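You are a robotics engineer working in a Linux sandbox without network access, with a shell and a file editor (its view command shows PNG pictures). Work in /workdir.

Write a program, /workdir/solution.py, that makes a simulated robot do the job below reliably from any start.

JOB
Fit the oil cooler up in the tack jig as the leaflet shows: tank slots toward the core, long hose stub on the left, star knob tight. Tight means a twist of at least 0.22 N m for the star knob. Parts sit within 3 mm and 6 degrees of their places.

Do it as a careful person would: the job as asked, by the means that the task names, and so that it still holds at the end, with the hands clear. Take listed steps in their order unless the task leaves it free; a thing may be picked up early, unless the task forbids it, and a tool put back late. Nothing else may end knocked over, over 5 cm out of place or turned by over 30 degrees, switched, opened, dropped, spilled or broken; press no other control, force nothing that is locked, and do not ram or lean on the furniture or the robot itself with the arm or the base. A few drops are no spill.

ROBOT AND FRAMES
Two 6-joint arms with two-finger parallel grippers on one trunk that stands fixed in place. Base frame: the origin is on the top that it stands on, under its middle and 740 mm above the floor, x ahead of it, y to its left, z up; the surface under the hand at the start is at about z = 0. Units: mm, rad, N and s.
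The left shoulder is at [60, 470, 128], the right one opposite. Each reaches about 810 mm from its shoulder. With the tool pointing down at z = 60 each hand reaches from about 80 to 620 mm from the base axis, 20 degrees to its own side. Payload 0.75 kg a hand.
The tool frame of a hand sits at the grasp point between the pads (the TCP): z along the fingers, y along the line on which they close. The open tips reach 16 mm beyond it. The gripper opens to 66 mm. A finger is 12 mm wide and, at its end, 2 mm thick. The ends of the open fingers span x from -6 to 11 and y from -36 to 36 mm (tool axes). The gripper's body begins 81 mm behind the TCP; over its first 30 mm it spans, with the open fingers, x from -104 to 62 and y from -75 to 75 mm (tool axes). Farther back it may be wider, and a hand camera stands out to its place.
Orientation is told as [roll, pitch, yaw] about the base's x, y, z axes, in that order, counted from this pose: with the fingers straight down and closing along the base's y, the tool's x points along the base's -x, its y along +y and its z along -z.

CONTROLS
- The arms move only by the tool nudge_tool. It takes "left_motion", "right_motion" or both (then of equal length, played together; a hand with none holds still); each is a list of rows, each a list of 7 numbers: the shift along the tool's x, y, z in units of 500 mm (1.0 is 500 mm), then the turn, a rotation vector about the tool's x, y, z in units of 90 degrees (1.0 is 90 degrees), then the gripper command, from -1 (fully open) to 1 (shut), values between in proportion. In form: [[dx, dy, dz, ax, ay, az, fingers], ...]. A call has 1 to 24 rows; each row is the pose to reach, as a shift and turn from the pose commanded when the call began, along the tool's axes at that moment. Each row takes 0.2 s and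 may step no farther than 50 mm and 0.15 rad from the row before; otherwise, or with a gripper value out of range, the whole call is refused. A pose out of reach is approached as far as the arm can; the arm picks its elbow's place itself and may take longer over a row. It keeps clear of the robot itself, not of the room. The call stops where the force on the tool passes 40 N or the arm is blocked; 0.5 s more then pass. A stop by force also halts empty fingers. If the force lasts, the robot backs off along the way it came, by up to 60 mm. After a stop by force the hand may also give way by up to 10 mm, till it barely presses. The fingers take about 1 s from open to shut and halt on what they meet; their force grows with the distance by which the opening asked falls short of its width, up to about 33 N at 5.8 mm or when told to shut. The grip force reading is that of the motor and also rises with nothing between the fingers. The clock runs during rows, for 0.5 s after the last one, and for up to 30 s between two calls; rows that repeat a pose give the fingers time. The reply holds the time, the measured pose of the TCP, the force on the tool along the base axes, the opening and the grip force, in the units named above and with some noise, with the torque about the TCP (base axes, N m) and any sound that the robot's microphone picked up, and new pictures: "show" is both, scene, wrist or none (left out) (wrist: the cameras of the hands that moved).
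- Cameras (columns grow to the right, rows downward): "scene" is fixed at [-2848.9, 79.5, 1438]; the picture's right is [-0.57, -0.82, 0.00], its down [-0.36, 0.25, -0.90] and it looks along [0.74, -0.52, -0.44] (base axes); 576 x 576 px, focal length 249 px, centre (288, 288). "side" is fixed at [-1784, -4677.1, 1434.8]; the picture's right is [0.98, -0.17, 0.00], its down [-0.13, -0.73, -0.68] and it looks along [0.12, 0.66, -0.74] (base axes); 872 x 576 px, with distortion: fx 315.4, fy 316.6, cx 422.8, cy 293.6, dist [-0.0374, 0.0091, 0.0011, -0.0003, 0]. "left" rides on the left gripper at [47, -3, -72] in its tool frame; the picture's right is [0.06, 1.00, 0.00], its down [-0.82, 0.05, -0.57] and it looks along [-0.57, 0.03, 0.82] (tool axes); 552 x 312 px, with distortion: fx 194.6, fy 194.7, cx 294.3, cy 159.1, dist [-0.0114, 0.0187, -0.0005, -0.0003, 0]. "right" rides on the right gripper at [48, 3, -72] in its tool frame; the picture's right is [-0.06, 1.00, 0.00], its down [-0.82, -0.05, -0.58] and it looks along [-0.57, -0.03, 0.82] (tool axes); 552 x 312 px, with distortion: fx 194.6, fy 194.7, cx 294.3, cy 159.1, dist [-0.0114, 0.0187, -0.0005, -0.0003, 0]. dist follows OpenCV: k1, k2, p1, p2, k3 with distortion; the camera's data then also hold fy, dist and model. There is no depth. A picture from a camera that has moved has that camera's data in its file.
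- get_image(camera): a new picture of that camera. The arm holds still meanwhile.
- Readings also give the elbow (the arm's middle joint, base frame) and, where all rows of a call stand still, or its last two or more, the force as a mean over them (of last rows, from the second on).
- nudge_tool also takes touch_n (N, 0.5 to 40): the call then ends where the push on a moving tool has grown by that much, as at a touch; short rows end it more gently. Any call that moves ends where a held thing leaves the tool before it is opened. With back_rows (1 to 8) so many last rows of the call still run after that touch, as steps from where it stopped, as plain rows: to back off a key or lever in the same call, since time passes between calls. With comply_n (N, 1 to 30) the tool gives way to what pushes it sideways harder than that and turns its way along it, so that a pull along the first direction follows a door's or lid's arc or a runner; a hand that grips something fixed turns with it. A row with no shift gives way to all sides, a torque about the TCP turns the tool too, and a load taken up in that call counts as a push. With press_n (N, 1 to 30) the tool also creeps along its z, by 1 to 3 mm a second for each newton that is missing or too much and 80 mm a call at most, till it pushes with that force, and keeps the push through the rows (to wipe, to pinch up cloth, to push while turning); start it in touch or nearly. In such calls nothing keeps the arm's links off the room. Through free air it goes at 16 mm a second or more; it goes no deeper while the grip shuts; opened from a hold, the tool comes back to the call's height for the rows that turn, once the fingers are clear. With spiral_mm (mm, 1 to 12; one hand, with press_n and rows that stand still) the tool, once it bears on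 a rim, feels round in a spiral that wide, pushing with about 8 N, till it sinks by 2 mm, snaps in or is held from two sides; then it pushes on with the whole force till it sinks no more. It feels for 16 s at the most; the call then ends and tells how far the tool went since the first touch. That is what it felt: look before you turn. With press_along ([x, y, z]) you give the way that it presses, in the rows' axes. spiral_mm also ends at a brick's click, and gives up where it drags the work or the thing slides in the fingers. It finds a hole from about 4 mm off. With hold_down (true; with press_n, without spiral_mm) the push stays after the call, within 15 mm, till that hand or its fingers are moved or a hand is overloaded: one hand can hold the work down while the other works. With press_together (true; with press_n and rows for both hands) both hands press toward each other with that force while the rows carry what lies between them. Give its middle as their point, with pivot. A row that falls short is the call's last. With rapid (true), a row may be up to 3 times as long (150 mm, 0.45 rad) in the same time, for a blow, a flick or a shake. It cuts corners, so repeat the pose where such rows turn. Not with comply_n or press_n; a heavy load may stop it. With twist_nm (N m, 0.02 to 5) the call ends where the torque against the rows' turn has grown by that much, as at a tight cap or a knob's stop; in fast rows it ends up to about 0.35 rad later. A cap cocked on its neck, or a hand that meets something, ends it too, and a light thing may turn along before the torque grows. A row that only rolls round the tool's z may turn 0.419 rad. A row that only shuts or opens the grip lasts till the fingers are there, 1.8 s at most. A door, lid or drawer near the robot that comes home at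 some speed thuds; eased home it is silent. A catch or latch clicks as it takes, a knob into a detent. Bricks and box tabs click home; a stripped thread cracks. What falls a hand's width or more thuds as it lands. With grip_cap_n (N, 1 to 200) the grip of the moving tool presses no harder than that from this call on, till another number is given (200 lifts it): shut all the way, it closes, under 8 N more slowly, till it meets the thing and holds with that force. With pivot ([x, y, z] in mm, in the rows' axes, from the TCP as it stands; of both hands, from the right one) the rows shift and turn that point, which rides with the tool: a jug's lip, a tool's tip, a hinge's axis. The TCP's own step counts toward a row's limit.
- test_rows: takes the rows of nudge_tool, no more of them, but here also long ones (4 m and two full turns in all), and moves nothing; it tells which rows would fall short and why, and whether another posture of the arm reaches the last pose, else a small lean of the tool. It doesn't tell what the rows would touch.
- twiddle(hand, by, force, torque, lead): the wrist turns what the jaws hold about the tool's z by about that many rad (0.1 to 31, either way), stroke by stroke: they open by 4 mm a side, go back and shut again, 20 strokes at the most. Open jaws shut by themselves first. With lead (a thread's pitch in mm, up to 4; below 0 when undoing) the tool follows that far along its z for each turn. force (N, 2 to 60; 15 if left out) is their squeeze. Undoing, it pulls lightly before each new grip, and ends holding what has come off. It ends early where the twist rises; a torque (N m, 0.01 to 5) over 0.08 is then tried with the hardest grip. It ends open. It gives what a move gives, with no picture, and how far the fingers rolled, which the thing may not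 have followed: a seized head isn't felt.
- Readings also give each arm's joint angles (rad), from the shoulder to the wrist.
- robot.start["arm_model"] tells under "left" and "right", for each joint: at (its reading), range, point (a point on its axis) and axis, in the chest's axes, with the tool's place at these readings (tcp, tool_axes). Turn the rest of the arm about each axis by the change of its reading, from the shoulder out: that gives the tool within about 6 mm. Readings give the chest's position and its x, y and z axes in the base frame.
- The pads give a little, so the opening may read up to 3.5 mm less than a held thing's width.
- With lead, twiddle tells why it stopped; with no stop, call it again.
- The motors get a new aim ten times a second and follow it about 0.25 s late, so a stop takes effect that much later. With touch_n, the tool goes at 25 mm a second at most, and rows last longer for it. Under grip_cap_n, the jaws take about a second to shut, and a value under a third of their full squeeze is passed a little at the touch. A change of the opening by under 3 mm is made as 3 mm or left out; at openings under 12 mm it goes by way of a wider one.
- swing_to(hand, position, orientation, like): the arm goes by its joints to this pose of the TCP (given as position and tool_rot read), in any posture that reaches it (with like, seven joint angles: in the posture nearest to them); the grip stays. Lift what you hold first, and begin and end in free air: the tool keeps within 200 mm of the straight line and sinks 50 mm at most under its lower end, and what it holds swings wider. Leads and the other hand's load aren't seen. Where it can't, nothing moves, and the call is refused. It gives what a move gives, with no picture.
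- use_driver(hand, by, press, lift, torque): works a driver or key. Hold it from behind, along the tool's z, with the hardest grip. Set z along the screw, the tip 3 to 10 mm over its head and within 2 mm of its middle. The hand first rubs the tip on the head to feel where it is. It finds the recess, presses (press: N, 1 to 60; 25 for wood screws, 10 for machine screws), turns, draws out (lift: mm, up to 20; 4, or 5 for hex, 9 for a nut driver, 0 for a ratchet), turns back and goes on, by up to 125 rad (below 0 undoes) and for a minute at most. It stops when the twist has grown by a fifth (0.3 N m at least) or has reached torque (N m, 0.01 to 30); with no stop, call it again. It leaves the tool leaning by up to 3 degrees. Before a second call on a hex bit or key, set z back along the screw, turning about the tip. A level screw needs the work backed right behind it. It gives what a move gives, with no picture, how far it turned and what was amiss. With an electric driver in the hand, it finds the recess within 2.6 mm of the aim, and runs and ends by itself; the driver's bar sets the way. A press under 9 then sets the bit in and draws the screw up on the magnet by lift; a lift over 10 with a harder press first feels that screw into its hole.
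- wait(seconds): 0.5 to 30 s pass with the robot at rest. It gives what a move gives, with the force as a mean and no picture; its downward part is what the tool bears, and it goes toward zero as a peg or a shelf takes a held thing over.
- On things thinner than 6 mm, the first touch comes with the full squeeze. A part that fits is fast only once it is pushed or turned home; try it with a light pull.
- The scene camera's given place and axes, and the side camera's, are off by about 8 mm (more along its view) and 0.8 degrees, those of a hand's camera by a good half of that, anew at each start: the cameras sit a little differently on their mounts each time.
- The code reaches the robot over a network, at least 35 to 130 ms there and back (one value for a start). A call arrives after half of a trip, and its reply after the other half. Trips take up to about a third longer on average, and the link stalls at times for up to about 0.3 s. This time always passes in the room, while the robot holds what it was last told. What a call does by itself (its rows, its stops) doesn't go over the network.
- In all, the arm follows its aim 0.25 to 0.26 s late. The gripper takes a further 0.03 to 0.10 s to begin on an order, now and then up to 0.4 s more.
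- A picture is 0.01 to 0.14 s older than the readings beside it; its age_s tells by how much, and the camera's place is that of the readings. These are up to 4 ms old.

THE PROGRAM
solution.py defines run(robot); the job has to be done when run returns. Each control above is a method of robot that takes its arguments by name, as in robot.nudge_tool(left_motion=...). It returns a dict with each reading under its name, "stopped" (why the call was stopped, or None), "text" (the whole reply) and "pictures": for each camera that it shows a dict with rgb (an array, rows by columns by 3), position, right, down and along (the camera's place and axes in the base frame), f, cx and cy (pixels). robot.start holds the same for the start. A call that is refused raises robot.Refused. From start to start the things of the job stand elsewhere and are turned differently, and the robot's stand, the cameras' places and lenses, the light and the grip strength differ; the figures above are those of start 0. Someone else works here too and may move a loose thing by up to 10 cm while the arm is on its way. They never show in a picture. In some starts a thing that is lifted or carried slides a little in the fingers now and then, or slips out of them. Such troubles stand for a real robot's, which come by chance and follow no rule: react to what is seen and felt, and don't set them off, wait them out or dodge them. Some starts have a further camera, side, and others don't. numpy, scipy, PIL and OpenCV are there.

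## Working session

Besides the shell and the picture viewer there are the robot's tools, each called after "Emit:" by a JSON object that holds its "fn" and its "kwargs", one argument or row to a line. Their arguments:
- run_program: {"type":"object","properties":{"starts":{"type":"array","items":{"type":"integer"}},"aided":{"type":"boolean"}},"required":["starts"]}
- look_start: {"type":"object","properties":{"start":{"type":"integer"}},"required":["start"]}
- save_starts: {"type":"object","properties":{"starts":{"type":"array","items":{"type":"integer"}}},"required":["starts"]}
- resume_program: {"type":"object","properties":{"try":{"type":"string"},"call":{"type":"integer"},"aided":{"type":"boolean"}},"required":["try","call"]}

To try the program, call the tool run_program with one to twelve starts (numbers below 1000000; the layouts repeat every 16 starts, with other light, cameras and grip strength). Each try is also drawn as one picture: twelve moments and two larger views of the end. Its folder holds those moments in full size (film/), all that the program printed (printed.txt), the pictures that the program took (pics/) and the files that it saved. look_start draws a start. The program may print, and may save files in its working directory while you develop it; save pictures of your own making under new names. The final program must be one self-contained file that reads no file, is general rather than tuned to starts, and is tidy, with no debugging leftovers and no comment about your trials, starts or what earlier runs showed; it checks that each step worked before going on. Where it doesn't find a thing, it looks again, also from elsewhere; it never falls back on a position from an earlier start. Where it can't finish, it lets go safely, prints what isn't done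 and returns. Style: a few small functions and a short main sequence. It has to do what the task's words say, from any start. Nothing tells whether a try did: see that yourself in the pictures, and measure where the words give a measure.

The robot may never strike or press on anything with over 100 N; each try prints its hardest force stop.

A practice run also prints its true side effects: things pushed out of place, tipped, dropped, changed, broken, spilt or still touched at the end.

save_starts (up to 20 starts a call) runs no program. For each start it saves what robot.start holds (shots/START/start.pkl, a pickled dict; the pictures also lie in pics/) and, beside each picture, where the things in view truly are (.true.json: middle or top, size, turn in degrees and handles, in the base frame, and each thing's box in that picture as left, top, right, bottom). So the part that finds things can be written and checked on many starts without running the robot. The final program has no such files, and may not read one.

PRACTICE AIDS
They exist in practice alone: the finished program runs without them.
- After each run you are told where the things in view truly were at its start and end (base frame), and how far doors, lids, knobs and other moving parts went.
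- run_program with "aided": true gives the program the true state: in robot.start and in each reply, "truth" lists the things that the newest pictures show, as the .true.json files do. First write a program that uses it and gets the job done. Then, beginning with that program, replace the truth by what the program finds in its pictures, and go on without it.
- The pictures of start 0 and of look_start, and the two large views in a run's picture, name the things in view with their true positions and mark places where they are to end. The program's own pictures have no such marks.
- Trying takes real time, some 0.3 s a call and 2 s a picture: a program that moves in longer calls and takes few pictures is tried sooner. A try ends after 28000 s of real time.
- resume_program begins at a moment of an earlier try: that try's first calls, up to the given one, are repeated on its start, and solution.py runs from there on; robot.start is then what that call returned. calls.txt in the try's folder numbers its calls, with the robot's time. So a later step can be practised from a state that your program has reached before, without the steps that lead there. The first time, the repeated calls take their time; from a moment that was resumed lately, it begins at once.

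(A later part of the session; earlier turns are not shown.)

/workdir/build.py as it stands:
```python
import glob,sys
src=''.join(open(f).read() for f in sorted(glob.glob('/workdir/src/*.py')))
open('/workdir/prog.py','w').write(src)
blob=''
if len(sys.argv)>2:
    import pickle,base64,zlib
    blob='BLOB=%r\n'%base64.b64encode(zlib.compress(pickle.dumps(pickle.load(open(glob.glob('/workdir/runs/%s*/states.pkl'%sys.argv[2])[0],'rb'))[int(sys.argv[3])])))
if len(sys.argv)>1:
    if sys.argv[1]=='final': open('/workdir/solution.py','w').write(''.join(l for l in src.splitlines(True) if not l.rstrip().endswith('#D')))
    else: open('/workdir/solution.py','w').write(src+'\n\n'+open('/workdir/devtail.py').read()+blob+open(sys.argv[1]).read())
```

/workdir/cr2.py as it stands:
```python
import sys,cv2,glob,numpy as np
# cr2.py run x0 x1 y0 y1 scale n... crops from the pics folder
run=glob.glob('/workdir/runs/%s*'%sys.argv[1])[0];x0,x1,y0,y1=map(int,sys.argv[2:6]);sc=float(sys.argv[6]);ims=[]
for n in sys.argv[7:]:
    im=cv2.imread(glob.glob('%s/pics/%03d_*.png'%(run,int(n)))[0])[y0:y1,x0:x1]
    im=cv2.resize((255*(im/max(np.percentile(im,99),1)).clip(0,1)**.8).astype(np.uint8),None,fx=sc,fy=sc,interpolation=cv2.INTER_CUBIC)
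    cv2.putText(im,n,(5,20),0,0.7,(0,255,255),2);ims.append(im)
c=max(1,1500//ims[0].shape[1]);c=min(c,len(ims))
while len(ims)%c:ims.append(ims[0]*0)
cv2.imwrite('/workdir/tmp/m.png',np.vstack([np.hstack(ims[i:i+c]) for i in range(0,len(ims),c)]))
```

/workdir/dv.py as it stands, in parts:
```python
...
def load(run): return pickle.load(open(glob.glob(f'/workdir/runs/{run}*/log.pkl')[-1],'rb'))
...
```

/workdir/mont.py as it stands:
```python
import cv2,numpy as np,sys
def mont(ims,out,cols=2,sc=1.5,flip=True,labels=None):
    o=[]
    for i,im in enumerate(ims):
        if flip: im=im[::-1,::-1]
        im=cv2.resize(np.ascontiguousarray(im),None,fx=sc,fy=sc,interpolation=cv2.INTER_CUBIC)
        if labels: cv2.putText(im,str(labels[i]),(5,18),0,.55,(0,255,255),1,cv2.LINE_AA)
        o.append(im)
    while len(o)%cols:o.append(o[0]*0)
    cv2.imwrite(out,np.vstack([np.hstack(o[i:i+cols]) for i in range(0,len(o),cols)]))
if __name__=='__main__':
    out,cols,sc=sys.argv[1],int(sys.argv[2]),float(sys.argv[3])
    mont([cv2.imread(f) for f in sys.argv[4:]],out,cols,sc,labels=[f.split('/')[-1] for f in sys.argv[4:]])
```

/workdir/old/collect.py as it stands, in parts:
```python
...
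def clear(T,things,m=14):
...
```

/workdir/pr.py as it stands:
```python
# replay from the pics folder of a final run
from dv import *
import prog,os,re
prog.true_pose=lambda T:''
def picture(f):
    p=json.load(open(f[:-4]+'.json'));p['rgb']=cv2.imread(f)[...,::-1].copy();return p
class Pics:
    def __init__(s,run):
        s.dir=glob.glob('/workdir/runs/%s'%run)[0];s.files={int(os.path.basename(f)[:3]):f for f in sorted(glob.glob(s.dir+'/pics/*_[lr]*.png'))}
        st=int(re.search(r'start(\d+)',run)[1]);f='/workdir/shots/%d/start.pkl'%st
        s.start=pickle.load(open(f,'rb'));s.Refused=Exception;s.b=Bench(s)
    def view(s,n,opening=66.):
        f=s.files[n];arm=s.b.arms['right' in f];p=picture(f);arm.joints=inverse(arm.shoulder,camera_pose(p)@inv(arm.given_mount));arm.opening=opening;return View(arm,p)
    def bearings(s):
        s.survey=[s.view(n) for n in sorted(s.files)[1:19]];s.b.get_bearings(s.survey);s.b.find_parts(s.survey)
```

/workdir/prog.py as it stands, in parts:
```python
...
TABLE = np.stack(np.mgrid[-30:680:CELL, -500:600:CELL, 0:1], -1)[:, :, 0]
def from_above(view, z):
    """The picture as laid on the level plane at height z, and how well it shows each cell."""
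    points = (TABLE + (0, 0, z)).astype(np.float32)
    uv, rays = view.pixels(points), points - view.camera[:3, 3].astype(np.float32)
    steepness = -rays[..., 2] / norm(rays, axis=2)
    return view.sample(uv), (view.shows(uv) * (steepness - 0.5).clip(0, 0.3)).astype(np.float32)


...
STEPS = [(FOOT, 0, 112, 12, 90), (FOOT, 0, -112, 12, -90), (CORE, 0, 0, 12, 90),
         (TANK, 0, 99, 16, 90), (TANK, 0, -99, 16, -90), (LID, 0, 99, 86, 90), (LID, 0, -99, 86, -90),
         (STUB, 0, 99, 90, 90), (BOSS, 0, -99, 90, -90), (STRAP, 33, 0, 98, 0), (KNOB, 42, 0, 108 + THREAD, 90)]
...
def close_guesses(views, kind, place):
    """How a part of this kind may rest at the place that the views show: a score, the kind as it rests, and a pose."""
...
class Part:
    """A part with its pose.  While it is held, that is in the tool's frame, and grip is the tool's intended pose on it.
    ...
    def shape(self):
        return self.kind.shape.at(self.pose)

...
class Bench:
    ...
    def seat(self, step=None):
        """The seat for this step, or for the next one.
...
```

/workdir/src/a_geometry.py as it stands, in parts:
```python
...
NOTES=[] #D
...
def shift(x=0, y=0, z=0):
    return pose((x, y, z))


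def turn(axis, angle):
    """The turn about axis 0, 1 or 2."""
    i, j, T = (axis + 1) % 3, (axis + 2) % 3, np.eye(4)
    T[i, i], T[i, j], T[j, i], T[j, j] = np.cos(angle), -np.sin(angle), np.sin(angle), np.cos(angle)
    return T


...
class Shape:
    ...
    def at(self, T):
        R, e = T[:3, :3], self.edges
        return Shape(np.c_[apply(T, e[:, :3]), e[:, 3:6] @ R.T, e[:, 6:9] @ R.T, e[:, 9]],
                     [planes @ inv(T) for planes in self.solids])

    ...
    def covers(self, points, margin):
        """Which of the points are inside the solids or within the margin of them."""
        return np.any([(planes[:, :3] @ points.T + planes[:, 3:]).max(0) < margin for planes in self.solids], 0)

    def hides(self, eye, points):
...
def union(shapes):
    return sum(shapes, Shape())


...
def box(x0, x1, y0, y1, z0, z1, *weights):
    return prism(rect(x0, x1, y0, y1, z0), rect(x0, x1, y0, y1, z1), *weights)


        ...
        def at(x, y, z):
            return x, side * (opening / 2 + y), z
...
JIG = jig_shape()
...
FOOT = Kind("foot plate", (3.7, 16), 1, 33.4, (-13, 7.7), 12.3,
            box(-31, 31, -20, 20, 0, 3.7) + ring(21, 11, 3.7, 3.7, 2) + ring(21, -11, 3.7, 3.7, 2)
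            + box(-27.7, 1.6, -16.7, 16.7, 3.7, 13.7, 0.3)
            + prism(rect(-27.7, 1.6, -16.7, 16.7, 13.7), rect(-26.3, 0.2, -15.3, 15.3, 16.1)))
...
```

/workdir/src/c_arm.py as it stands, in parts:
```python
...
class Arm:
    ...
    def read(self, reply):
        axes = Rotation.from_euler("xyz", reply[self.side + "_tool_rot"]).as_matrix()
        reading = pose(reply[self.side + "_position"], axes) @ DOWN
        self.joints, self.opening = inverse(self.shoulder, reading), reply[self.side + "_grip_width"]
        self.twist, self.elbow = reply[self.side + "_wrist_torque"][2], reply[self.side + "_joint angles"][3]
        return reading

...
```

```bash
cd /workdir && cat x_job.py; cat devtail.py; cat x_all.py; python3 cr2.py 046_start131 0 552 0 312 1.3 65 68 70 77
```

```text
# practice: the whole job, with some parts dropped on purpose when their turn comes
def drop(b,part,rng,near):
    kind=part.kind;obstacles=b.things(part);sides=max(kind.turns,2)
    picks=cheapest_first((pick_cost(arm,kind,part.pose@g,obstacles),arm,g) for arm in b.arms for k in range(sides) for t in (-48,48,-40,40) for g in [grip_pose(kind,2*np.pi*k/sides,t)])
    for cost,arm,g in picks[:6]:
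        sign=np.sign(g[0,2]) or 1;ang=np.radians(rng.uniform(85,130));h=rng.uniform(40,60);mid=shift(z=kind.levels[-1]/2)
        places=[b.jig@shift(108,y) for y in (-130,-90,90,130)]+[b.jig@shift(x,y) for x in (0,50) for y in (-173,173)] if near else [part.pose@shift(dx,dy) for dx in(-30,0,30) for dy in (-30,0,30)]
        goals=[shift(z=h)@P@mid@turn(2,k*np.pi/4)@turn(1,sign*ang)@inv(mid) for k in range(8) for P in places]
        goals=cheapest_first((strain(arm,T@g)+3*cramp(arm,T@g,60,kind.width+PLAY,obstacles),T) for T in goals)
        if not goals: continue
        take(b,Plan(0,arm,part,np.eye(4),g,None));travel(b,arm,goals[0][1]@inv(part.pose));b.last_taken=goals[0][1]
        arm.load=None;arm.set_grip(66);arm.rise(20,50);arm.look();note('DROPPED',kind.name,near,[(t['centre'],t['tilt']) for t in LOG[-1][2]['truth'] if kind.name.split()[-1] in t['name']]);print(NOTES[-1])
        raise Trouble('dropped on purpose')
_fit_part=fit_part;STATE={}
def fit_part(b,kind):
    if not STATE:
        rng=STATE['rng']=np.random.default_rng(int(abs(b.loose[0].pose[0,3])*1000));STATE['steps']={int(rng.choice([5,6])):True,int(rng.choice([7,8])):bool(rng.integers(2)),10:bool(rng.integers(2))}
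    if len(b.fitted) in STATE['steps']:
        drop(b,next(p for p in b.loose if p.kind is kind),STATE['rng'],STATE['steps'].pop(len(b.fitted)))
    _fit_part(b,kind)
run=dev(run)
import pickle,time,traceback,os
np.set_printoptions(suppress=True,linewidth=200,precision=2)
LOG=[]
class Spy:
    def __init__(s,r): s.r=r;s.start=r.start;s.Refused=r.Refused;LOG.append(('start',{},s.slim(r.start)))
    def slim(s,o): return {k:({c:p for c,p in v.items() if c in('left','right')} if k=='pictures' and v else v) for k,v in o.items()}
    def __getattr__(s,n):
        f=getattr(s.r,n)
        def g(**k):
            o=f(**k);LOG.append((n,k,s.slim(o)))
            extra=[l for l in o['text'].split('\n') if l and not l.startswith(('t:','left_','right_','chest','left joints','right joints','head pan','truth'))]
            if (extra and n!='get_image') or o['stopped']: note('   [%d %s]'%(len(LOG)-1,n),o['stopped'],extra)
            return o
        return g
def shown(view,*items):
    im=cv2.resize(view.image.clip(0,255).astype(np.uint8)[...,::-1],None,fx=2,fy=2,interpolation=cv2.INTER_CUBIC)
    for k,it in enumerate(items):
        _,uv,_,_=view.visible(it[0],it[1],it[2] if len(it)>2 else Shape())
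        for u in (uv+.5)*2-.5: cv2.circle(im,(int(u[0]*16),int(u[1]*16)),10,[(0,255,0),(255,0,255),(255,255,0),(0,255,255)][k%4],-1,cv2.LINE_8,4)
    cv2.imwrite('v%03d.jpg'%(len(LOG)-1),im)
_note=note
def note(*a): _note('#%d'%(len(LOG)-1),*a)
def true_pose(T):
    t=LOG[-1][2].get('truth') or []
    t=t['things'] if isinstance(t,dict) else t
    if not t: return ''
    t=min(t,key=lambda t:norm(np.array(t['centre'][:2])-T[:2,3]));return (t['name'],t['centre'],t['yaw'])
def dev(f):
    def run(robot):
        try: f(Spy(robot))
        except Exception: traceback.print_exc(file=__import__('sys').stdout)
        finally:
            pickle.dump(LOG,open('log.pkl','wb'));open('notes.txt','w').write('\n'.join(NOTES)+'\n')
            print('t',LOG[-1][2].get('t'),'calls',len(LOG),'cpu %.0f'%time.process_time())
    return run
def restore(robot,blob):
    import base64,zlib
    d=pickle.loads(zlib.decompress(base64.b64decode(blob)));b=Bench.__new__(Bench);b.arms=[]
    for x in d['arms']:
        a=Arm.__new__(Arm);a.__dict__.update(x);a.robot=robot;b.arms.append(a)
    K={k.name:k for k in(FOOT,CORE,TANK,LID,STUB,BOSS,STRAP,KNOB)}
    def part(n,T,r,g): p=Part(K[n],T);p.sure=r;p.grip=g;return p
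    for a in b.arms: a.load=a.load and part(*a.load)
    b.jig=d['jig'];b.leaflet=Shape(*d['leaflet']);b.loose=[part(*p) for p in d['loose']];b.fitted=[part(*p) for p in d['fitted']]
    b.last_taken=max(b.arms,key=lambda a:a.tool[2,3]<250).tried[-1]
    return b
def est(b,kind,T):
    t=LOG[-1][2].get('truth') or []
    if not t: return
    J=shift(248,50) if b.jig[0,3]>225 else shift(198,100);T=J@inv(b.jig)@T@shift(z=kind.levels[-1]/2)
    t=min(t,key=lambda t:norm(np.array(t['centre'])-T[:3,3]));NOTES[-1]+=' EST %s %s'%(kind.name.split()[-1],(T[:3,:3].T@(T[:3,3]-t['centre'])).round(1))
run=dev(run)
```

View /workdir/tmp/m.png

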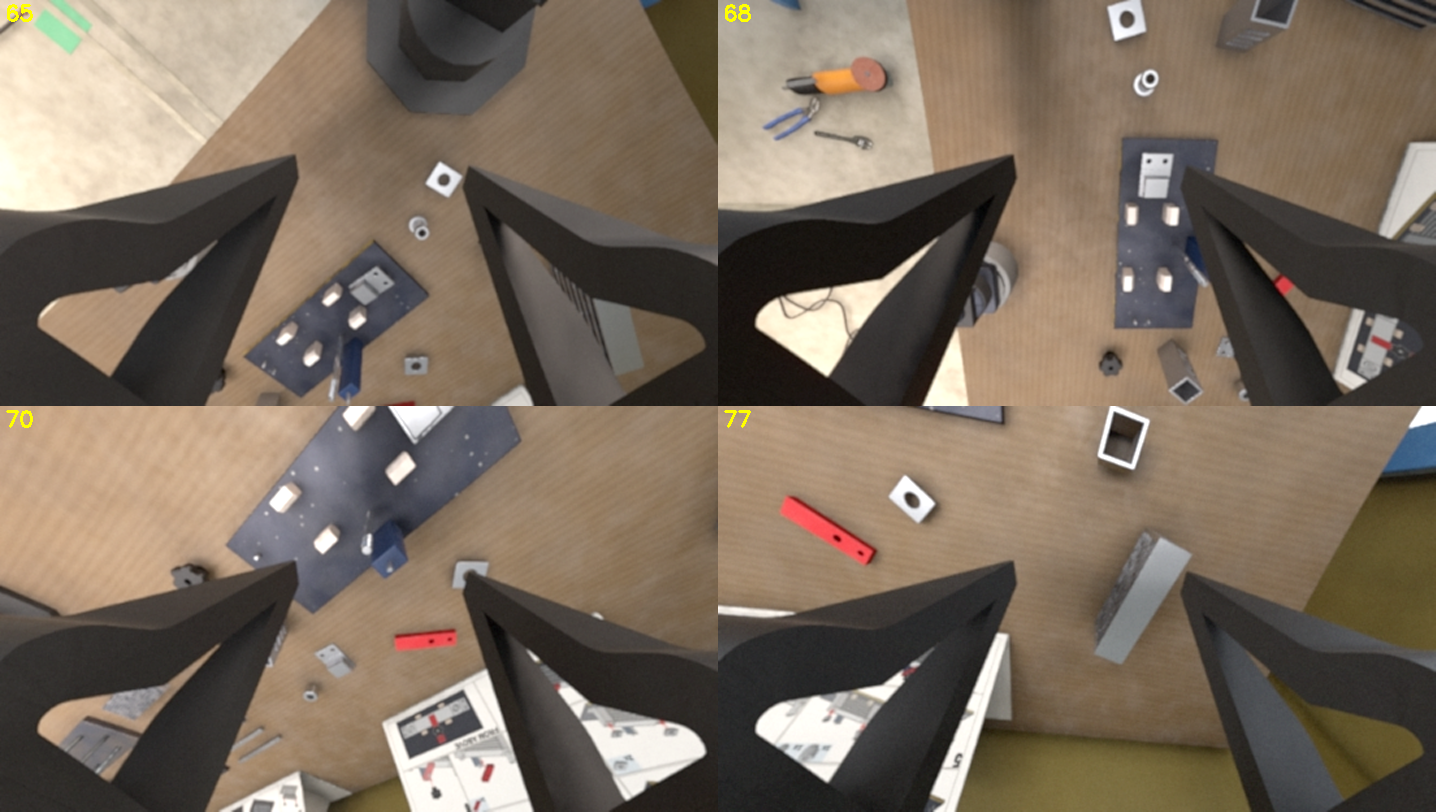

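```bash
cd /workdir && export OMP_NUM_THREADS=1 OPENBLAS_NUM_THREADS=1 && cat > t38.py <<'E'
from dv import *
import os
for run in sorted(glob.glob('/workdir/runs/0*')):
    if not os.path.exists(run+'/log.pkl') or 'left the hand' not in open(run+'/printed.txt').read(): continue
    log=pickle.load(open(run+'/log.pkl','rb'))
    for i,(n,k,o) in enumerate(log):
        if o.get('stopped') and 'left the tool' in o['stopped']:
            side='left' if 'left_motion' in k else 'right';p=np.array(o[side+'_position']);p0=np.array(log[i-1][2][side+'_position'])
            print(run[-12:],i,o['stopped'][:18],'of',len(k[side+'_motion']),'from',p0,'to',p,'w',log[i-1][2][side+'_grip_width'])
E
timeout 280 python3 t38.py
```

```text
/022_start19 316 stopped in row 8 ( of 24 from [423.1  51.3  21.3] to [413.   62.2 164.4] w 25.9
/022_start25 48 stopped in row 6 ( of 24 from [350.1 203.7  26.4] to [347.3 204.4 124.6] w 32.3
/022_start25 257 stopped in row 4 ( of 24 from [ 164.9 -309.5   24.3] to [ 163.9 -311.5  119.8] w 39.5
/023_start33 89 stopped in row 6 ( of 24 from [498.9 357.1  88. ] to [498.9 356.8 228.9] w 39.7
/023_start33 136 stopped in row 5 ( of 24 from [454.1 338.   87.5] to [452.8 338.5 190.8] w 39.7
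/023_start33 184 stopped in row 6 ( of 24 from [496.3 365.7  88. ] to [496.1 365.6 234.1] w 39.7
/023_start37 368 stopped in row 5 ( of 24 from [426.3  47.7  16.8] to [423.6  50.4 110.6] w 25.8
/023_start39 68 stopped in row 5 ( of 24 from [428.3 -53.1  26.9] to [427.9 -54.9 122. ] w 32.2
/023_start39 203 stopped in row 5 ( of 21 from [155.8 -75.9  28.8] to [155.6 -74.3 135.1] w 39.3
/023_start39 342 stopped in row 6 ( of 24 from [423.2 100.8  18.6] to [422.9 102.6 145.4] w 25.8
/029_start55 155 stopped in row 6 ( of 22 from [ 484.1 -185.1   74.7] to [ 477.2 -180.2  166.4] w 38.9
033_start106 144 stopped in row 7 ( of 24 from [483.7 261.6  89. ] to [483.7 261.1 245.5] w 39.7
/037_start44 64 stopped in row 5 ( of 18 from [  49.8 -219.6  162. ] to [  38.2 -224.3  163.7] w 24.2
/037_start44 223 stopped in row 5 ( of 24 from [ 306.6 -399.    19.9] to [ 307.8 -401.5  130.9] w 39.1
/038_start25 108 stopped in row 6 ( of 24 from [517.  395.2  88.9] to [515.5 395.1 232. ] w 39.5
/041_start26 258 stopped in row 18  of 24 from [376.8 -12.4  24.6] to [205.6  15.1 147. ] w 39.2
/041_start30 475 stopped in row 5 ( of 24 from [ 400.9 -167.9   26. ] to [ 399.1 -168.7  137.4] w 39.4
/041_start30 625 stopped in row 5 ( of 11 from [135.6 283.9 160.2] to [140.7 280.7  80.2] w 17.4
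/041_start30 806 stopped in row 8 ( of 24 from [420.6  59.9  19.3] to [417.6  62.9 166.1] w 25.7
/042_start43 151 stopped in row 5 ( of 22 from [ 283.7 -158.8   72.6] to [ 283.5 -161.3  161.4] w 39.4
044_start122 134 stopped in row 24  of 24 from [217.8 434.5  73.8] to [111.8 184.7  95.6] w 39.3
```

```bash
cd /workdir && export OMP_NUM_THREADS=1 OPENBLAS_NUM_THREADS=1 && python3 build.py && cat > t39.py <<'E'
from pr import *
for run in ('046_start131','046_start127'):
    p=Pics(run);p.files={int(os.path.basename(f).split('_')[0]):f for f in glob.glob(p.dir+'/pics/*_[lr]*.png')};p.bearings();b=p.b
    for n in sorted(p.files):
        if 102<n<(260 if '131' in run else 160):
            v=p.view(n);T=v.arm.tool
            if T[2,3]<220: print(n,v.arm.side,T[:3,3].round(),T[:3,2].round(2))
E
python3 t39.py
```

```text
108 left [626. 378.  78.] [-0.01  0.01 -1.  ]
111 left [588. 357.  90.] [ 0.01 -0.   -1.  ]
115 left [602. 325. 120.] [-0.01  0.   -1.  ]
119 left [596. 432.  90.] [ 0.01  0.   -1.  ]
122 left [551. 409. 125.] [ 0. -0. -1.]
126 left [588. 374. 124.] [ 0. -0. -1.]
130 right [ 417. -127.   84.] [-0.  0. -1.]
133 right [ 405. -176.   85.] [ 0. -0. -1.]
137 right [ 456. -170.   84.] [ 0.01 -0.   -1.  ]
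182 right [ 415. -127.   84.] [ 0.  0. -1.]
185 right [ 406. -177.   87.] [-0. -0. -1.]
188 right [ 455. -170.   84.] [-0. -0. -1.]
234 left [596. 432.  87.] [ 0.  0. -1.]
237 left [551. 409. 123.] [-0.01  0.   -1.  ]
240 left [590. 374. 125.] [ 0.01  0.   -1.  ]
244 right [ 415. -127.   83.] [-0.    0.01 -1.  ]
247 right [ 406. -176.   86.] [ 0. -0. -1.]
250 right [ 456. -170.   85.] [-0. -0. -1.]
109 right [ 102. -137.   87.] [-0.    0.01 -1.  ]
112 right [ 136. -105.   86.] [ 0.    0.01 -1.  ]
118 left [118. -97.  52.] [-0.12 -0.17 -0.98]
121 left [119. -94.  52.] [-0.12 -0.17 -0.98]
129 left [249. 142.  68.] [ 0.    0.2  -0.98]
131 left [248. 142.  56.] [ 0.01  0.19 -0.98]
133 left [248. 142.  55.] [ 0.01  0.19 -0.98]
135 left [249. 141.  54.] [ 0.01  0.14 -0.99]
138 left [249. 145.  54.] [ 0.01  0.01 -1.  ]
140 left [250. 146.  54.] [ 0.01 -0.09 -1.  ]
142 left [251. 147.  54.] [ 0.01 -0.15 -0.99]
146 left [255. 146.  49.] [ 0.   -0.14 -0.99]
150 left [248. 154.  50.] [-0.02 -0.12 -0.99]
152 left [248. 151.  49.] [ 0.   -0.16 -0.99]
154 left [248. 149.  50.] [ 0.   -0.16 -0.99]
158 left [251. 143.  48.] [ 0.02 -0.19 -0.98]
```

```bash
cd /workdir && export OMP_NUM_THREADS=1 OPENBLAS_NUM_THREADS=1 && sed -i "s|s.files={int(os.path.basename(f)\[:3\]):f|s.files={int(os.path.basename(f).split('_')[0]):f|" pr.py && cat > t40.py <<'E'
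from pr import *
p=Pics('046_start131');p.bearings();b=p.b;NOTES.clear()
for ns,pl in (((108,111,115),(602,354)),((119,122,126),(580,405)),((130,133,137),(426,-154))):
    t=time.time();list(close_guesses([p.view(n) for n in ns],FOOT,shift(*pl)));print(time.time()-t)
print(*NOTES,sep='\n')
E
python3 t40.py; grep -h "  close \|  place\|^#[0-9]* found\|strays" runs/042*/notes.txt runs/041_start30/notes.txt | awk '/strays/{f=1} f' | grep -v "found .* 0 0\.[0-9][0-9] " | cut -c1-150 | head -120; python3 cr2.py 046_start131 0 552 0 312 1.3 111 126
```

```text
6.513503551483154
6.656831979751587
6.901666164398193
   close foot plate 0 15 [0.1  0.24 0.07] [605.19 345.94   1.29] lean 11
   close foot plate 118 11 [0.06 0.22 0.07] [601.42 349.7   -1.34] lean 5
   close foot plate 0 12 [0.1  0.21 0.07] [578.8  394.79  -0.52] lean 17
   close foot plate 118 12 [0.17 0.1  0.14] [563.74 403.6   -1.25] lean 3
   close foot plate 0 235 [0.68 0.59 0.6 ] [ 429.54 -153.38   -0.71] lean 2
   close foot plate 118 96 [0.53 0.22 0.4 ] [ 426.22 -154.37  -10.02] lean 6
#82 strays [394. 290.] [478. -26.] [560. 474.] [572. 370.]
#90   place [478. -26.] 3 ('foot plate', [482.0, -29.0, 8.0], -59.0)
#90    close foot plate 0 318 [0.64 0.69 0.9 ] [482.24 -25.62  -4.07] lean 0
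#90    close foot plate 118 143 [0.54 0.46 0.61] [482.75 -24.22 -12.83] lean 8
#100   place [394. 290.] 3 ('foot plate', [398.0, 287.0, 8.0], -55.0)
#100    close foot plate 0 375 [0.81 0.71 0.83] [396.59 289.3   -2.32] lean 1
#100    close foot plate 118 132 [0.46 0.49 0.45] [395.54 289.45 -11.58] lean 3
#109   place [572. 370.] 3 ('small core', [511.0, 368.0, 43.0], 76.0)
#109    close foot plate 0 15 [0.21 0.06 0.18] [554.98 369.64   2.31] lean 5
#109    close foot plate 118 18 [0.13 0.27 0.09] [574.43 365.27   3.67] lean 10
#109 found foot plate 0 375.29 [396.59 289.3 ] ('foot plate', [398.0, 287.0, 8.0], -55.0)
#109 found foot plate 0 318.10 [482.24 -25.62] ('foot plate', [482.0, -29.0, 8.0], -59.0)
#289 strays [312.  62.] [362.  24.]
#298   place [312.  62.] 3 ('tank lid', [311.0, 57.0, 9.0], 47.0)
#298    close lid 0 163 [0.78 0.72 0.61] [308.92  59.3    2.2 ] lean 8
#298    close lid 106 70 [0.24 0.32 0.27] [316.14  59.33  -0.49] lean 9
#307   place [362.  24.] 3 ('tank lid', [363.0, 21.0, 6.0], -52.0)
#307    close lid 0 182 [0.71 0.77 0.72] [361.39  24.13  -1.05] lean 1
#307    close lid 106 86 [0.25 0.36 0.27] [361.49  24.15   5.4 ] lean 1
#307 found lid 0 182.30 [361.39  24.13] ('tank lid', [363.0, 21.0, 6.0], -52.0)
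#307 found lid 0 163.07 [308.92  59.3 ] ('tank lid', [311.0, 57.0, 9.0], 47.0)
#447 strays [126. -80.]
#452   place [126. -80.] 2 ('short threaded boss', [126.0, -83.0, 13.0], -4.0)
#452    close short boss 0 6 [0.16 0.25] [129.79 -81.69  -0.08] lean 1
#452    close short boss 59 21 [0.22 0.43] [130.11 -81.81  -1.58] lean 1
#452    close short boss 90 34 [0.41 0.44] [126.28 -80.56  -0.86] lean 1
#452    close short boss 100 10 [0.16 0.26] [126.45 -82.29   0.18] lean 2
#452 found short boss 90 33.58 [126.28 -80.56] ('short threaded boss', [126.0, -83.0, 13.0], -4.0)
#522 strays
#527   place [  94.22 -103.07] 2 ('short threaded boss', [94.0, -105.0, 12.0], 100.0)
#527    close short boss 0 64 [0.7  0.71] [  93.67 -103.43    0.19] lean 1
#527    close short boss 59 24 [0.19 0.45] [  92.3  -103.76    2.3 ] lean 1
#527    close short boss 90 13 [0.27 0.24] [  95.29 -103.14   -0.96] lean 0
#527    close short boss 100 19 [0.3  0.27] [  93.98 -103.79    0.13] lean 1
#527 found short boss 0 64.24 [  93.67 -103.43] ('short threaded boss', [94.0, -105.0, 12.0], 100.0)
#655 strays [310. -12.]
#664   place [310. -12.] 3 ('star knob', [310.0, -15.0, 14.0], 162.0)
#664    close star knob 0 40 [0.35 0.35 0.39] [311.29 -12.03  -1.56] lean 2
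#664    close star knob 59 16 [0.23 0.22 0.19] [308.48 -12.26   0.39] lean 6
#664    close star knob 90 22 [0.3  0.29 0.15] [301.21 -13.23   2.35] lean 7
#664    close star knob 100 86 [0.46 0.42 0.46] [310.33 -12.43  -2.22] lean 0
#664 found star knob 100 86.32 [310.33 -12.43] ('star knob', [310.0, -15.0, 14.0], 162.0)
#734 strays [350. -26.]
#743   place [350. -26.] 3 ('star knob', [353.0, -32.0, 15.0], -176.0)
#743    close star knob 0 11 [0.23 0.17 0.17] [349.37 -25.53  -2.64] lean 1
#743    close star knob 59 90 [0.48 0.53 0.5 ] [352.7  -29.5   -2.67] lean 2
#743    close star knob 90 16 [0.21 0.2  0.22] [353.24 -28.36  -1.83] lean 5
#743    close star knob 100 14 [0.17 0.18 0.18] [349.06 -28.95  -0.23] lean 1
#743 found star knob 59 90.41 [352.7 -29.5] ('star knob', [353.0, -32.0, 15.0], -176.0)
#812 strays [366. -24.]
#821   place [366. -24.] 3 ('star knob', [364.0, -28.0, 14.0], 75.0)
#821    close star knob 0 85 [0.5  0.55 0.54] [363.62 -25.11  -1.83] lean 1
#821    close star knob 59 12 [0.17 0.18 0.19] [369.12 -28.2   -1.24] lean 2
#821    close star knob 90 14 [0.25 0.12 0.23] [370.61 -26.53  -0.41] lean 3
#821    close star knob 100 14 [0.16 0.18 0.19] [363.46 -25.35   2.26] lean 1
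#821 found star knob 0 85.32 [363.62 -25.11] ('star knob', [364.0, -28.0, 14.0], 75.0)
#250 strays [308.  18.]
#259   place [308.  18.] 3 ('tank lid', [304.0, 15.0, 12.0], 161.0)
#259    close lid 0 78 [0.65 0.32 0.39] [300.53  18.15   4.12] lean 22
#259    close lid 106 62 [0.23 0.33 0.18] [307.8   20.6   -2.29] lean 7
#259 found lid 0 78.04 [300.53  18.15] ('tank lid', [304.0, 15.0, 12.0], 161.0)
#361 strays [ 260. -138.]
#369   place [ 260. -138.] 3 ('short threaded boss', [260.0, -139.0, 12.0], -19.0)
#369    close short boss 0 26 [0.35 0.36 0.39] [ 261.09 -136.41    0.92] lean 1
#369    close short boss 59 29 [0.31 0.24 0.37] [ 259.47 -136.     -0.41] lean 0
#369    close short boss 90 21 [0.2  0.26 0.32] [ 262.72 -136.14    2.3 ] lean 9
#369    close short boss 100 125 [0.61 0.58 0.63] [ 260.98 -136.63    1.26] lean 1
#369 found short boss 100 125.39 [ 260.98 -136.63] ('short threaded boss', [260.0, -139.0, 12.0], -19.0)
#424 strays [344. -60.]
#432   place [344. -60.] 3 ('short threaded boss', [343.0, -64.0, 13.0], 45.0)
#432    close short boss 0 9 [0.15 0.21 0.27] [344.25 -60.     1.24] lean 1
#432    close short boss 59 16 [0.21 0.12 0.34] [340.52 -58.49   0.84] lean 2
#432    close short boss 90 62 [0.45 0.51 0.46] [343.19 -61.2    0.08] lean 1
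#432    close short boss 100 13 [0.18 0.21 0.19] [344.92 -59.82   0.2 ] lean 3
#432 found short boss 90 61.77 [343.19 -61.2 ] ('short threaded boss', [343.0, -64.0, 13.0], 45.0)
#489 strays [376. -44.]
#497   place [376. -44.] 3 ('short threaded boss', [374.0, -48.0, 12.0], 173.0)
#497    close short boss 0 86 [0.63 0.6  0.75] [373.95 -44.8    0.31] lean 1
#497    close short boss 59 18 [0.25 0.27 0.22] [375.11 -41.16   1.26] lean 5
#497    close short boss 90 12 [0.17 0.21 0.24] [377.   -43.86   1.28] lean 2
#497    close short boss 100 33 [0.31 0.36 0.25] [373.44 -44.87   5.98] lean 3
#497 found short boss 0 86.20 [373.95 -44.8 ] ('short threaded boss', [374.0, -48.0, 12.0], 173.0)
#612 strays [322.  20.]
#621   place [322.  20.] 3 ('star knob', [322.0, 16.0, 15.0], 122.0)
#621    close star knob 0 12 [0.17 0.25 0.17] [325.21  18.46  -2.53] lean 0
#621    close star knob 59 72 [0.47 0.41 0.46] [321.02  19.01  -1.  ] lean 2
#621    close star knob 90 21 [0.27 0.2  0.25] [321.28  19.51  -0.84] lean 8
#621    close star knob 100 20 [0.18 0.24 0.22] [319.63  15.95   0.19] lean 9
#621 found star knob 59 72.06 [321.02  19.01] ('star knob', [322.0, 16.0, 15.0], 122.0)
#691 strays [340.  -4.]
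#700   place [340.  -4.] 3 ('star knob', [340.0, -7.0, 14.0], 60.0)
#700    close star knob 0 83 [0.51 0.53 0.52] [338.85  -5.08   0.46] lean 1
#700    close star knob 59 13 [0.14 0.2  0.2 ] [339.78   0.33   0.62] lean 3
#700    close star knob 90 9 [0.17 0.13 0.18] [334.41  -3.43   0.32] lean 2
#700    close star knob 100 12 [0.16 0.18 0.17] [338.93  -3.53   0.34] lean 2
#700 found star knob 0 83.24 [338.85  -5.08] ('star knob', [340.0, -7.0, 14.0], 60.0)
#192 strays [144. 586.] [ 278. -160.]
#200   place [ 278. -160.] 3 ('slotted tank', [290.0, -170.0, 38.0], -41.0)
#200    close tank 0 253 [0.71 0.65 0.78] [ 284.25 -173.82    1.73] lean 1
#200    close tank 90 27 [0.09 0.13 0.41] [ 277.35 -163.01    0.23] lean 2
#200    close tank 90 31 [0.1  0.16 0.45] [ 273.94 -163.8    -0.45] lean 1
#209   place [144. 586.] 3 ('long hose stub', [201.0, 452.0, 22.0], -125.0)
#209    close tank 0 10 [0.07 0.15 0.18] [133.53 588.56   2.5 ] lean 2
#209    close tank 90 32 [0.04 0.53 0.03] [147.18 585.31   0.02] lean 10
#209    close tank 90 29 [0.04 0.53 0.04] [148.2  584.24   0.1 ] lean 10
#209 found tank 0 252.92 [ 284.25 -173.82] ('slotted tank', [290.0, -170.0, 38.0], -41.0)
#362 strays [ 246. -182.]
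#370   place [ 246. -182.] 3 ('short threaded boss', [250.0, -180.0, 13.0], 44.0)
#370    close short boss 0 10 [0.27 0.21 0.2 ] [ 245.25 -186.42    1.16] lean 3
#370    close short boss 59 17 [0.25 0.22 0.26] [ 247.39 -187.59    2.79] lean 1
#370    close short boss 90 51 [0.39 0.44 0.44] [ 244.81 -184.49    1.9 ] lean 2
#370    close short boss 100 16 [0.21 0.2  0.25] [ 244.98 -183.92    0.53] lean 5
#370 found short boss 90 51.18 [ 244.81 -184.49] ('short threaded boss', [250.0, -180.0, 13.0], 44.0)
#412 strays [-20. -72.] [134. 592.] [ 246. -182.]
#420   place [ 246. -182.] 3 ('short threaded boss', [250.0, -180.0, 13.0], 44.0)
#420    close short boss 0 11 [0.27 0.23 0.2 ] [ 245.16 -186.9     1.06] lean 2
#420    close short boss 59 15 [0.22 0.25 0.22] [ 247.81 -187.99    2.41] lean 4
#420    close short boss 90 53 [0.4  0.49 0.39] [ 244.68 -184.79    2.11] lean 1
#420    close short boss 100 16 [0.16 0.23 0.25] [ 245.55 -183.7     0.79] lean 5
#420   place [-20. -72.] 0 ('slotted tank', [248.0, -49.0, 54.0], -90.0)
```

View /workdir/tmp/m.png

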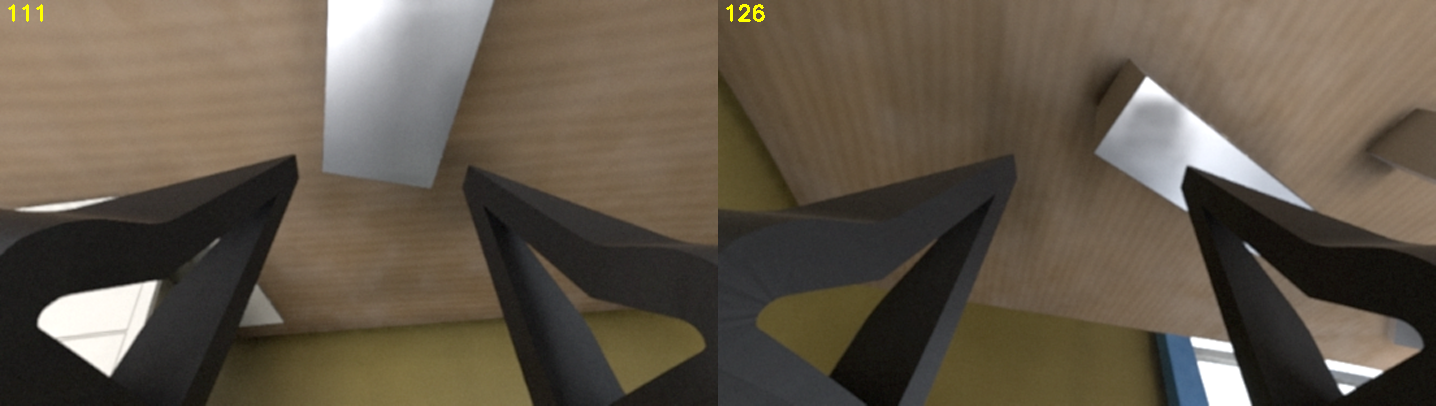

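```bash
cd /workdir && export OMP_NUM_THREADS=1 OPENBLAS_NUM_THREADS=1 && cat > t41.py <<'E'
from pr import *
def surveys(p):
    ns=sorted(p.files);out=[]
    for i,n in enumerate(ns):
        if i>19 and i+17<len(ns) and all('left' in p.files[m] for m in ns[i:i+9]) and all('right' in p.files[m] for m in ns[i+9:i+18]) and all(picture_z(p,m)>270 for m in ns[i:i+18]): out.append(ns[i:i+18])
    return out
def picture_z(p,m): return json.load(open(p.files[m][:-4]+'.json'))['position'][2]
data=[]
for run,k,which in (('046_start127',0,0),('046_start131',0,0),('043_start122',7,0),('043_start122',9,3),('043_start114',0,0),('043_start121',0,0)):
    p=Pics(run);p.bearings();b=p.b;S=surveys(p);print(run,[s[0] for s in S])
    for j in range(k): b.fitted.append(Part(STEPS[j][0],b.seat()))
    vs=[p.view(n) for n in S[which]]
    for v in vs: v.arm.robot=None
    data.append((b.jig,k,vs))
pickle.dump(data,open('tmp/sv.pkl','wb'))
E
python3 t41.py
cat > t42.py <<'E'
from dv import *
data=pickle.load(open('tmp/sv.pkl','rb'));ims=[]
for jig,k,views in data:
    work=JIG.at(jig)+union(STEPS[j][0].shape.at(jig@shift(*STEPS[j][1:4])@turn(2,np.radians(STEPS[j][4]))) for j in range(k))
    pts=TABLE+(0,0,18);base=box(-42,87,-152,152,0,30).at(jig).covers(pts.reshape(-1,3),0).reshape(pts.shape[:2])
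    res=[]
    for mode in range(3):
      total,count=0,0.1
      for view in views:
        image,weight=from_above(view,18);weight=weight*base
        m=weight>0
        if m.sum()<50: continue
        weight[m]*=~work.hides(view.camera[:3,3],pts[m]-(0,0,5));m=weight>0
        if m.sum()<50: continue
        warmth=(image[...,0]-image[...,2])/(image[...,0]+image[...,2]+10);lum=np.log(image.mean(2).clip(0)+10)
        if mode==0: print('%.2f/%.0f'%(np.median(warmth[m]),np.exp(np.median(lum[m]))-10),end=' ')
        a=[(abs(warmth-np.median(warmth[m]))/0.04-0.6),abs(lum-np.median(lum[m]))/0.3-0.6,np.hypot((warmth-np.median(warmth[m]))/0.06,(lum-np.median(lum[m]))/0.35)-0.6][mode].clip(0,1)
        total,count=total+weight*a,count+weight
      i,j=np.argwhere(base).min(0);res.append((total/count)[i-4:i+72,j-4:j+160])
    print();ims.append(np.hstack(res))
cv2.imwrite('tmp/m.png',cv2.resize((np.vstack(ims)*255).astype(np.uint8),None,fx=2.4,fy=2.4))
E
python3 t42.py
```

```text
046_start127 [67, 190, 255, 361, 473, 545, 642, 743, 857, 956, 1060, 1130, 1244, 1346, 1445]
046_start131 [65, 143, 194, 256, 399, 462, 582, 694, 801, 932, 1031, 1091, 1211, 1310, 1410]
043_start122 [267, 314, 360, 470]
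043_start122 [267, 314, 360, 470]
043_start114 [92, 162, 227, 287]
043_start121 [90, 283]
-0.07/59 -0.06/66 -0.06/71 -0.06/96 -0.06/92 -0.06/90 -0.06/84 -0.06/45 -0.05/46 -0.05/68 -0.03/87 -0.03/77 -0.06/62 0.00/86 0.00/75 
-0.07/58 -0.07/67 -0.06/66 -0.05/98 -0.05/97 -0.06/98 -0.06/85 -0.06/67 -0.02/48 -0.01/50 -0.01/67 -0.01/80 -0.01/73 -0.02/64 0.03/81 0.01/68 
-0.01/51 0.00/52 0.01/57 -0.01/95 -0.01/81 -0.01/83 -0.01/79 0.02/73 -0.04/36 -0.03/39 -0.02/55 -0.03/63 -0.03/57 -0.04/50 -0.02/45 
-0.01/52 0.00/52 0.01/55 -0.01/96 -0.00/77 -0.01/77 -0.01/70 0.02/73 -0.04/37 -0.03/40 -0.02/57 -0.03/65 -0.03/64 -0.04/52 -0.03/43 
-0.01/59 -0.00/76 0.00/82 -0.01/96 -0.00/98 -0.00/100 -0.01/84 -0.05/57 -0.04/57 -0.04/69 -0.04/78 -0.04/77 -0.05/66 -0.04/73 -0.05/66 
-0.09/71 -0.08/78 -0.08/92 -0.08/94 -0.08/98 -0.08/102 -0.08/92 -0.08/82 -0.16/57 -0.15/60 -0.15/74 -0.16/72 -0.15/67 -0.15/60 -0.15/64 
```

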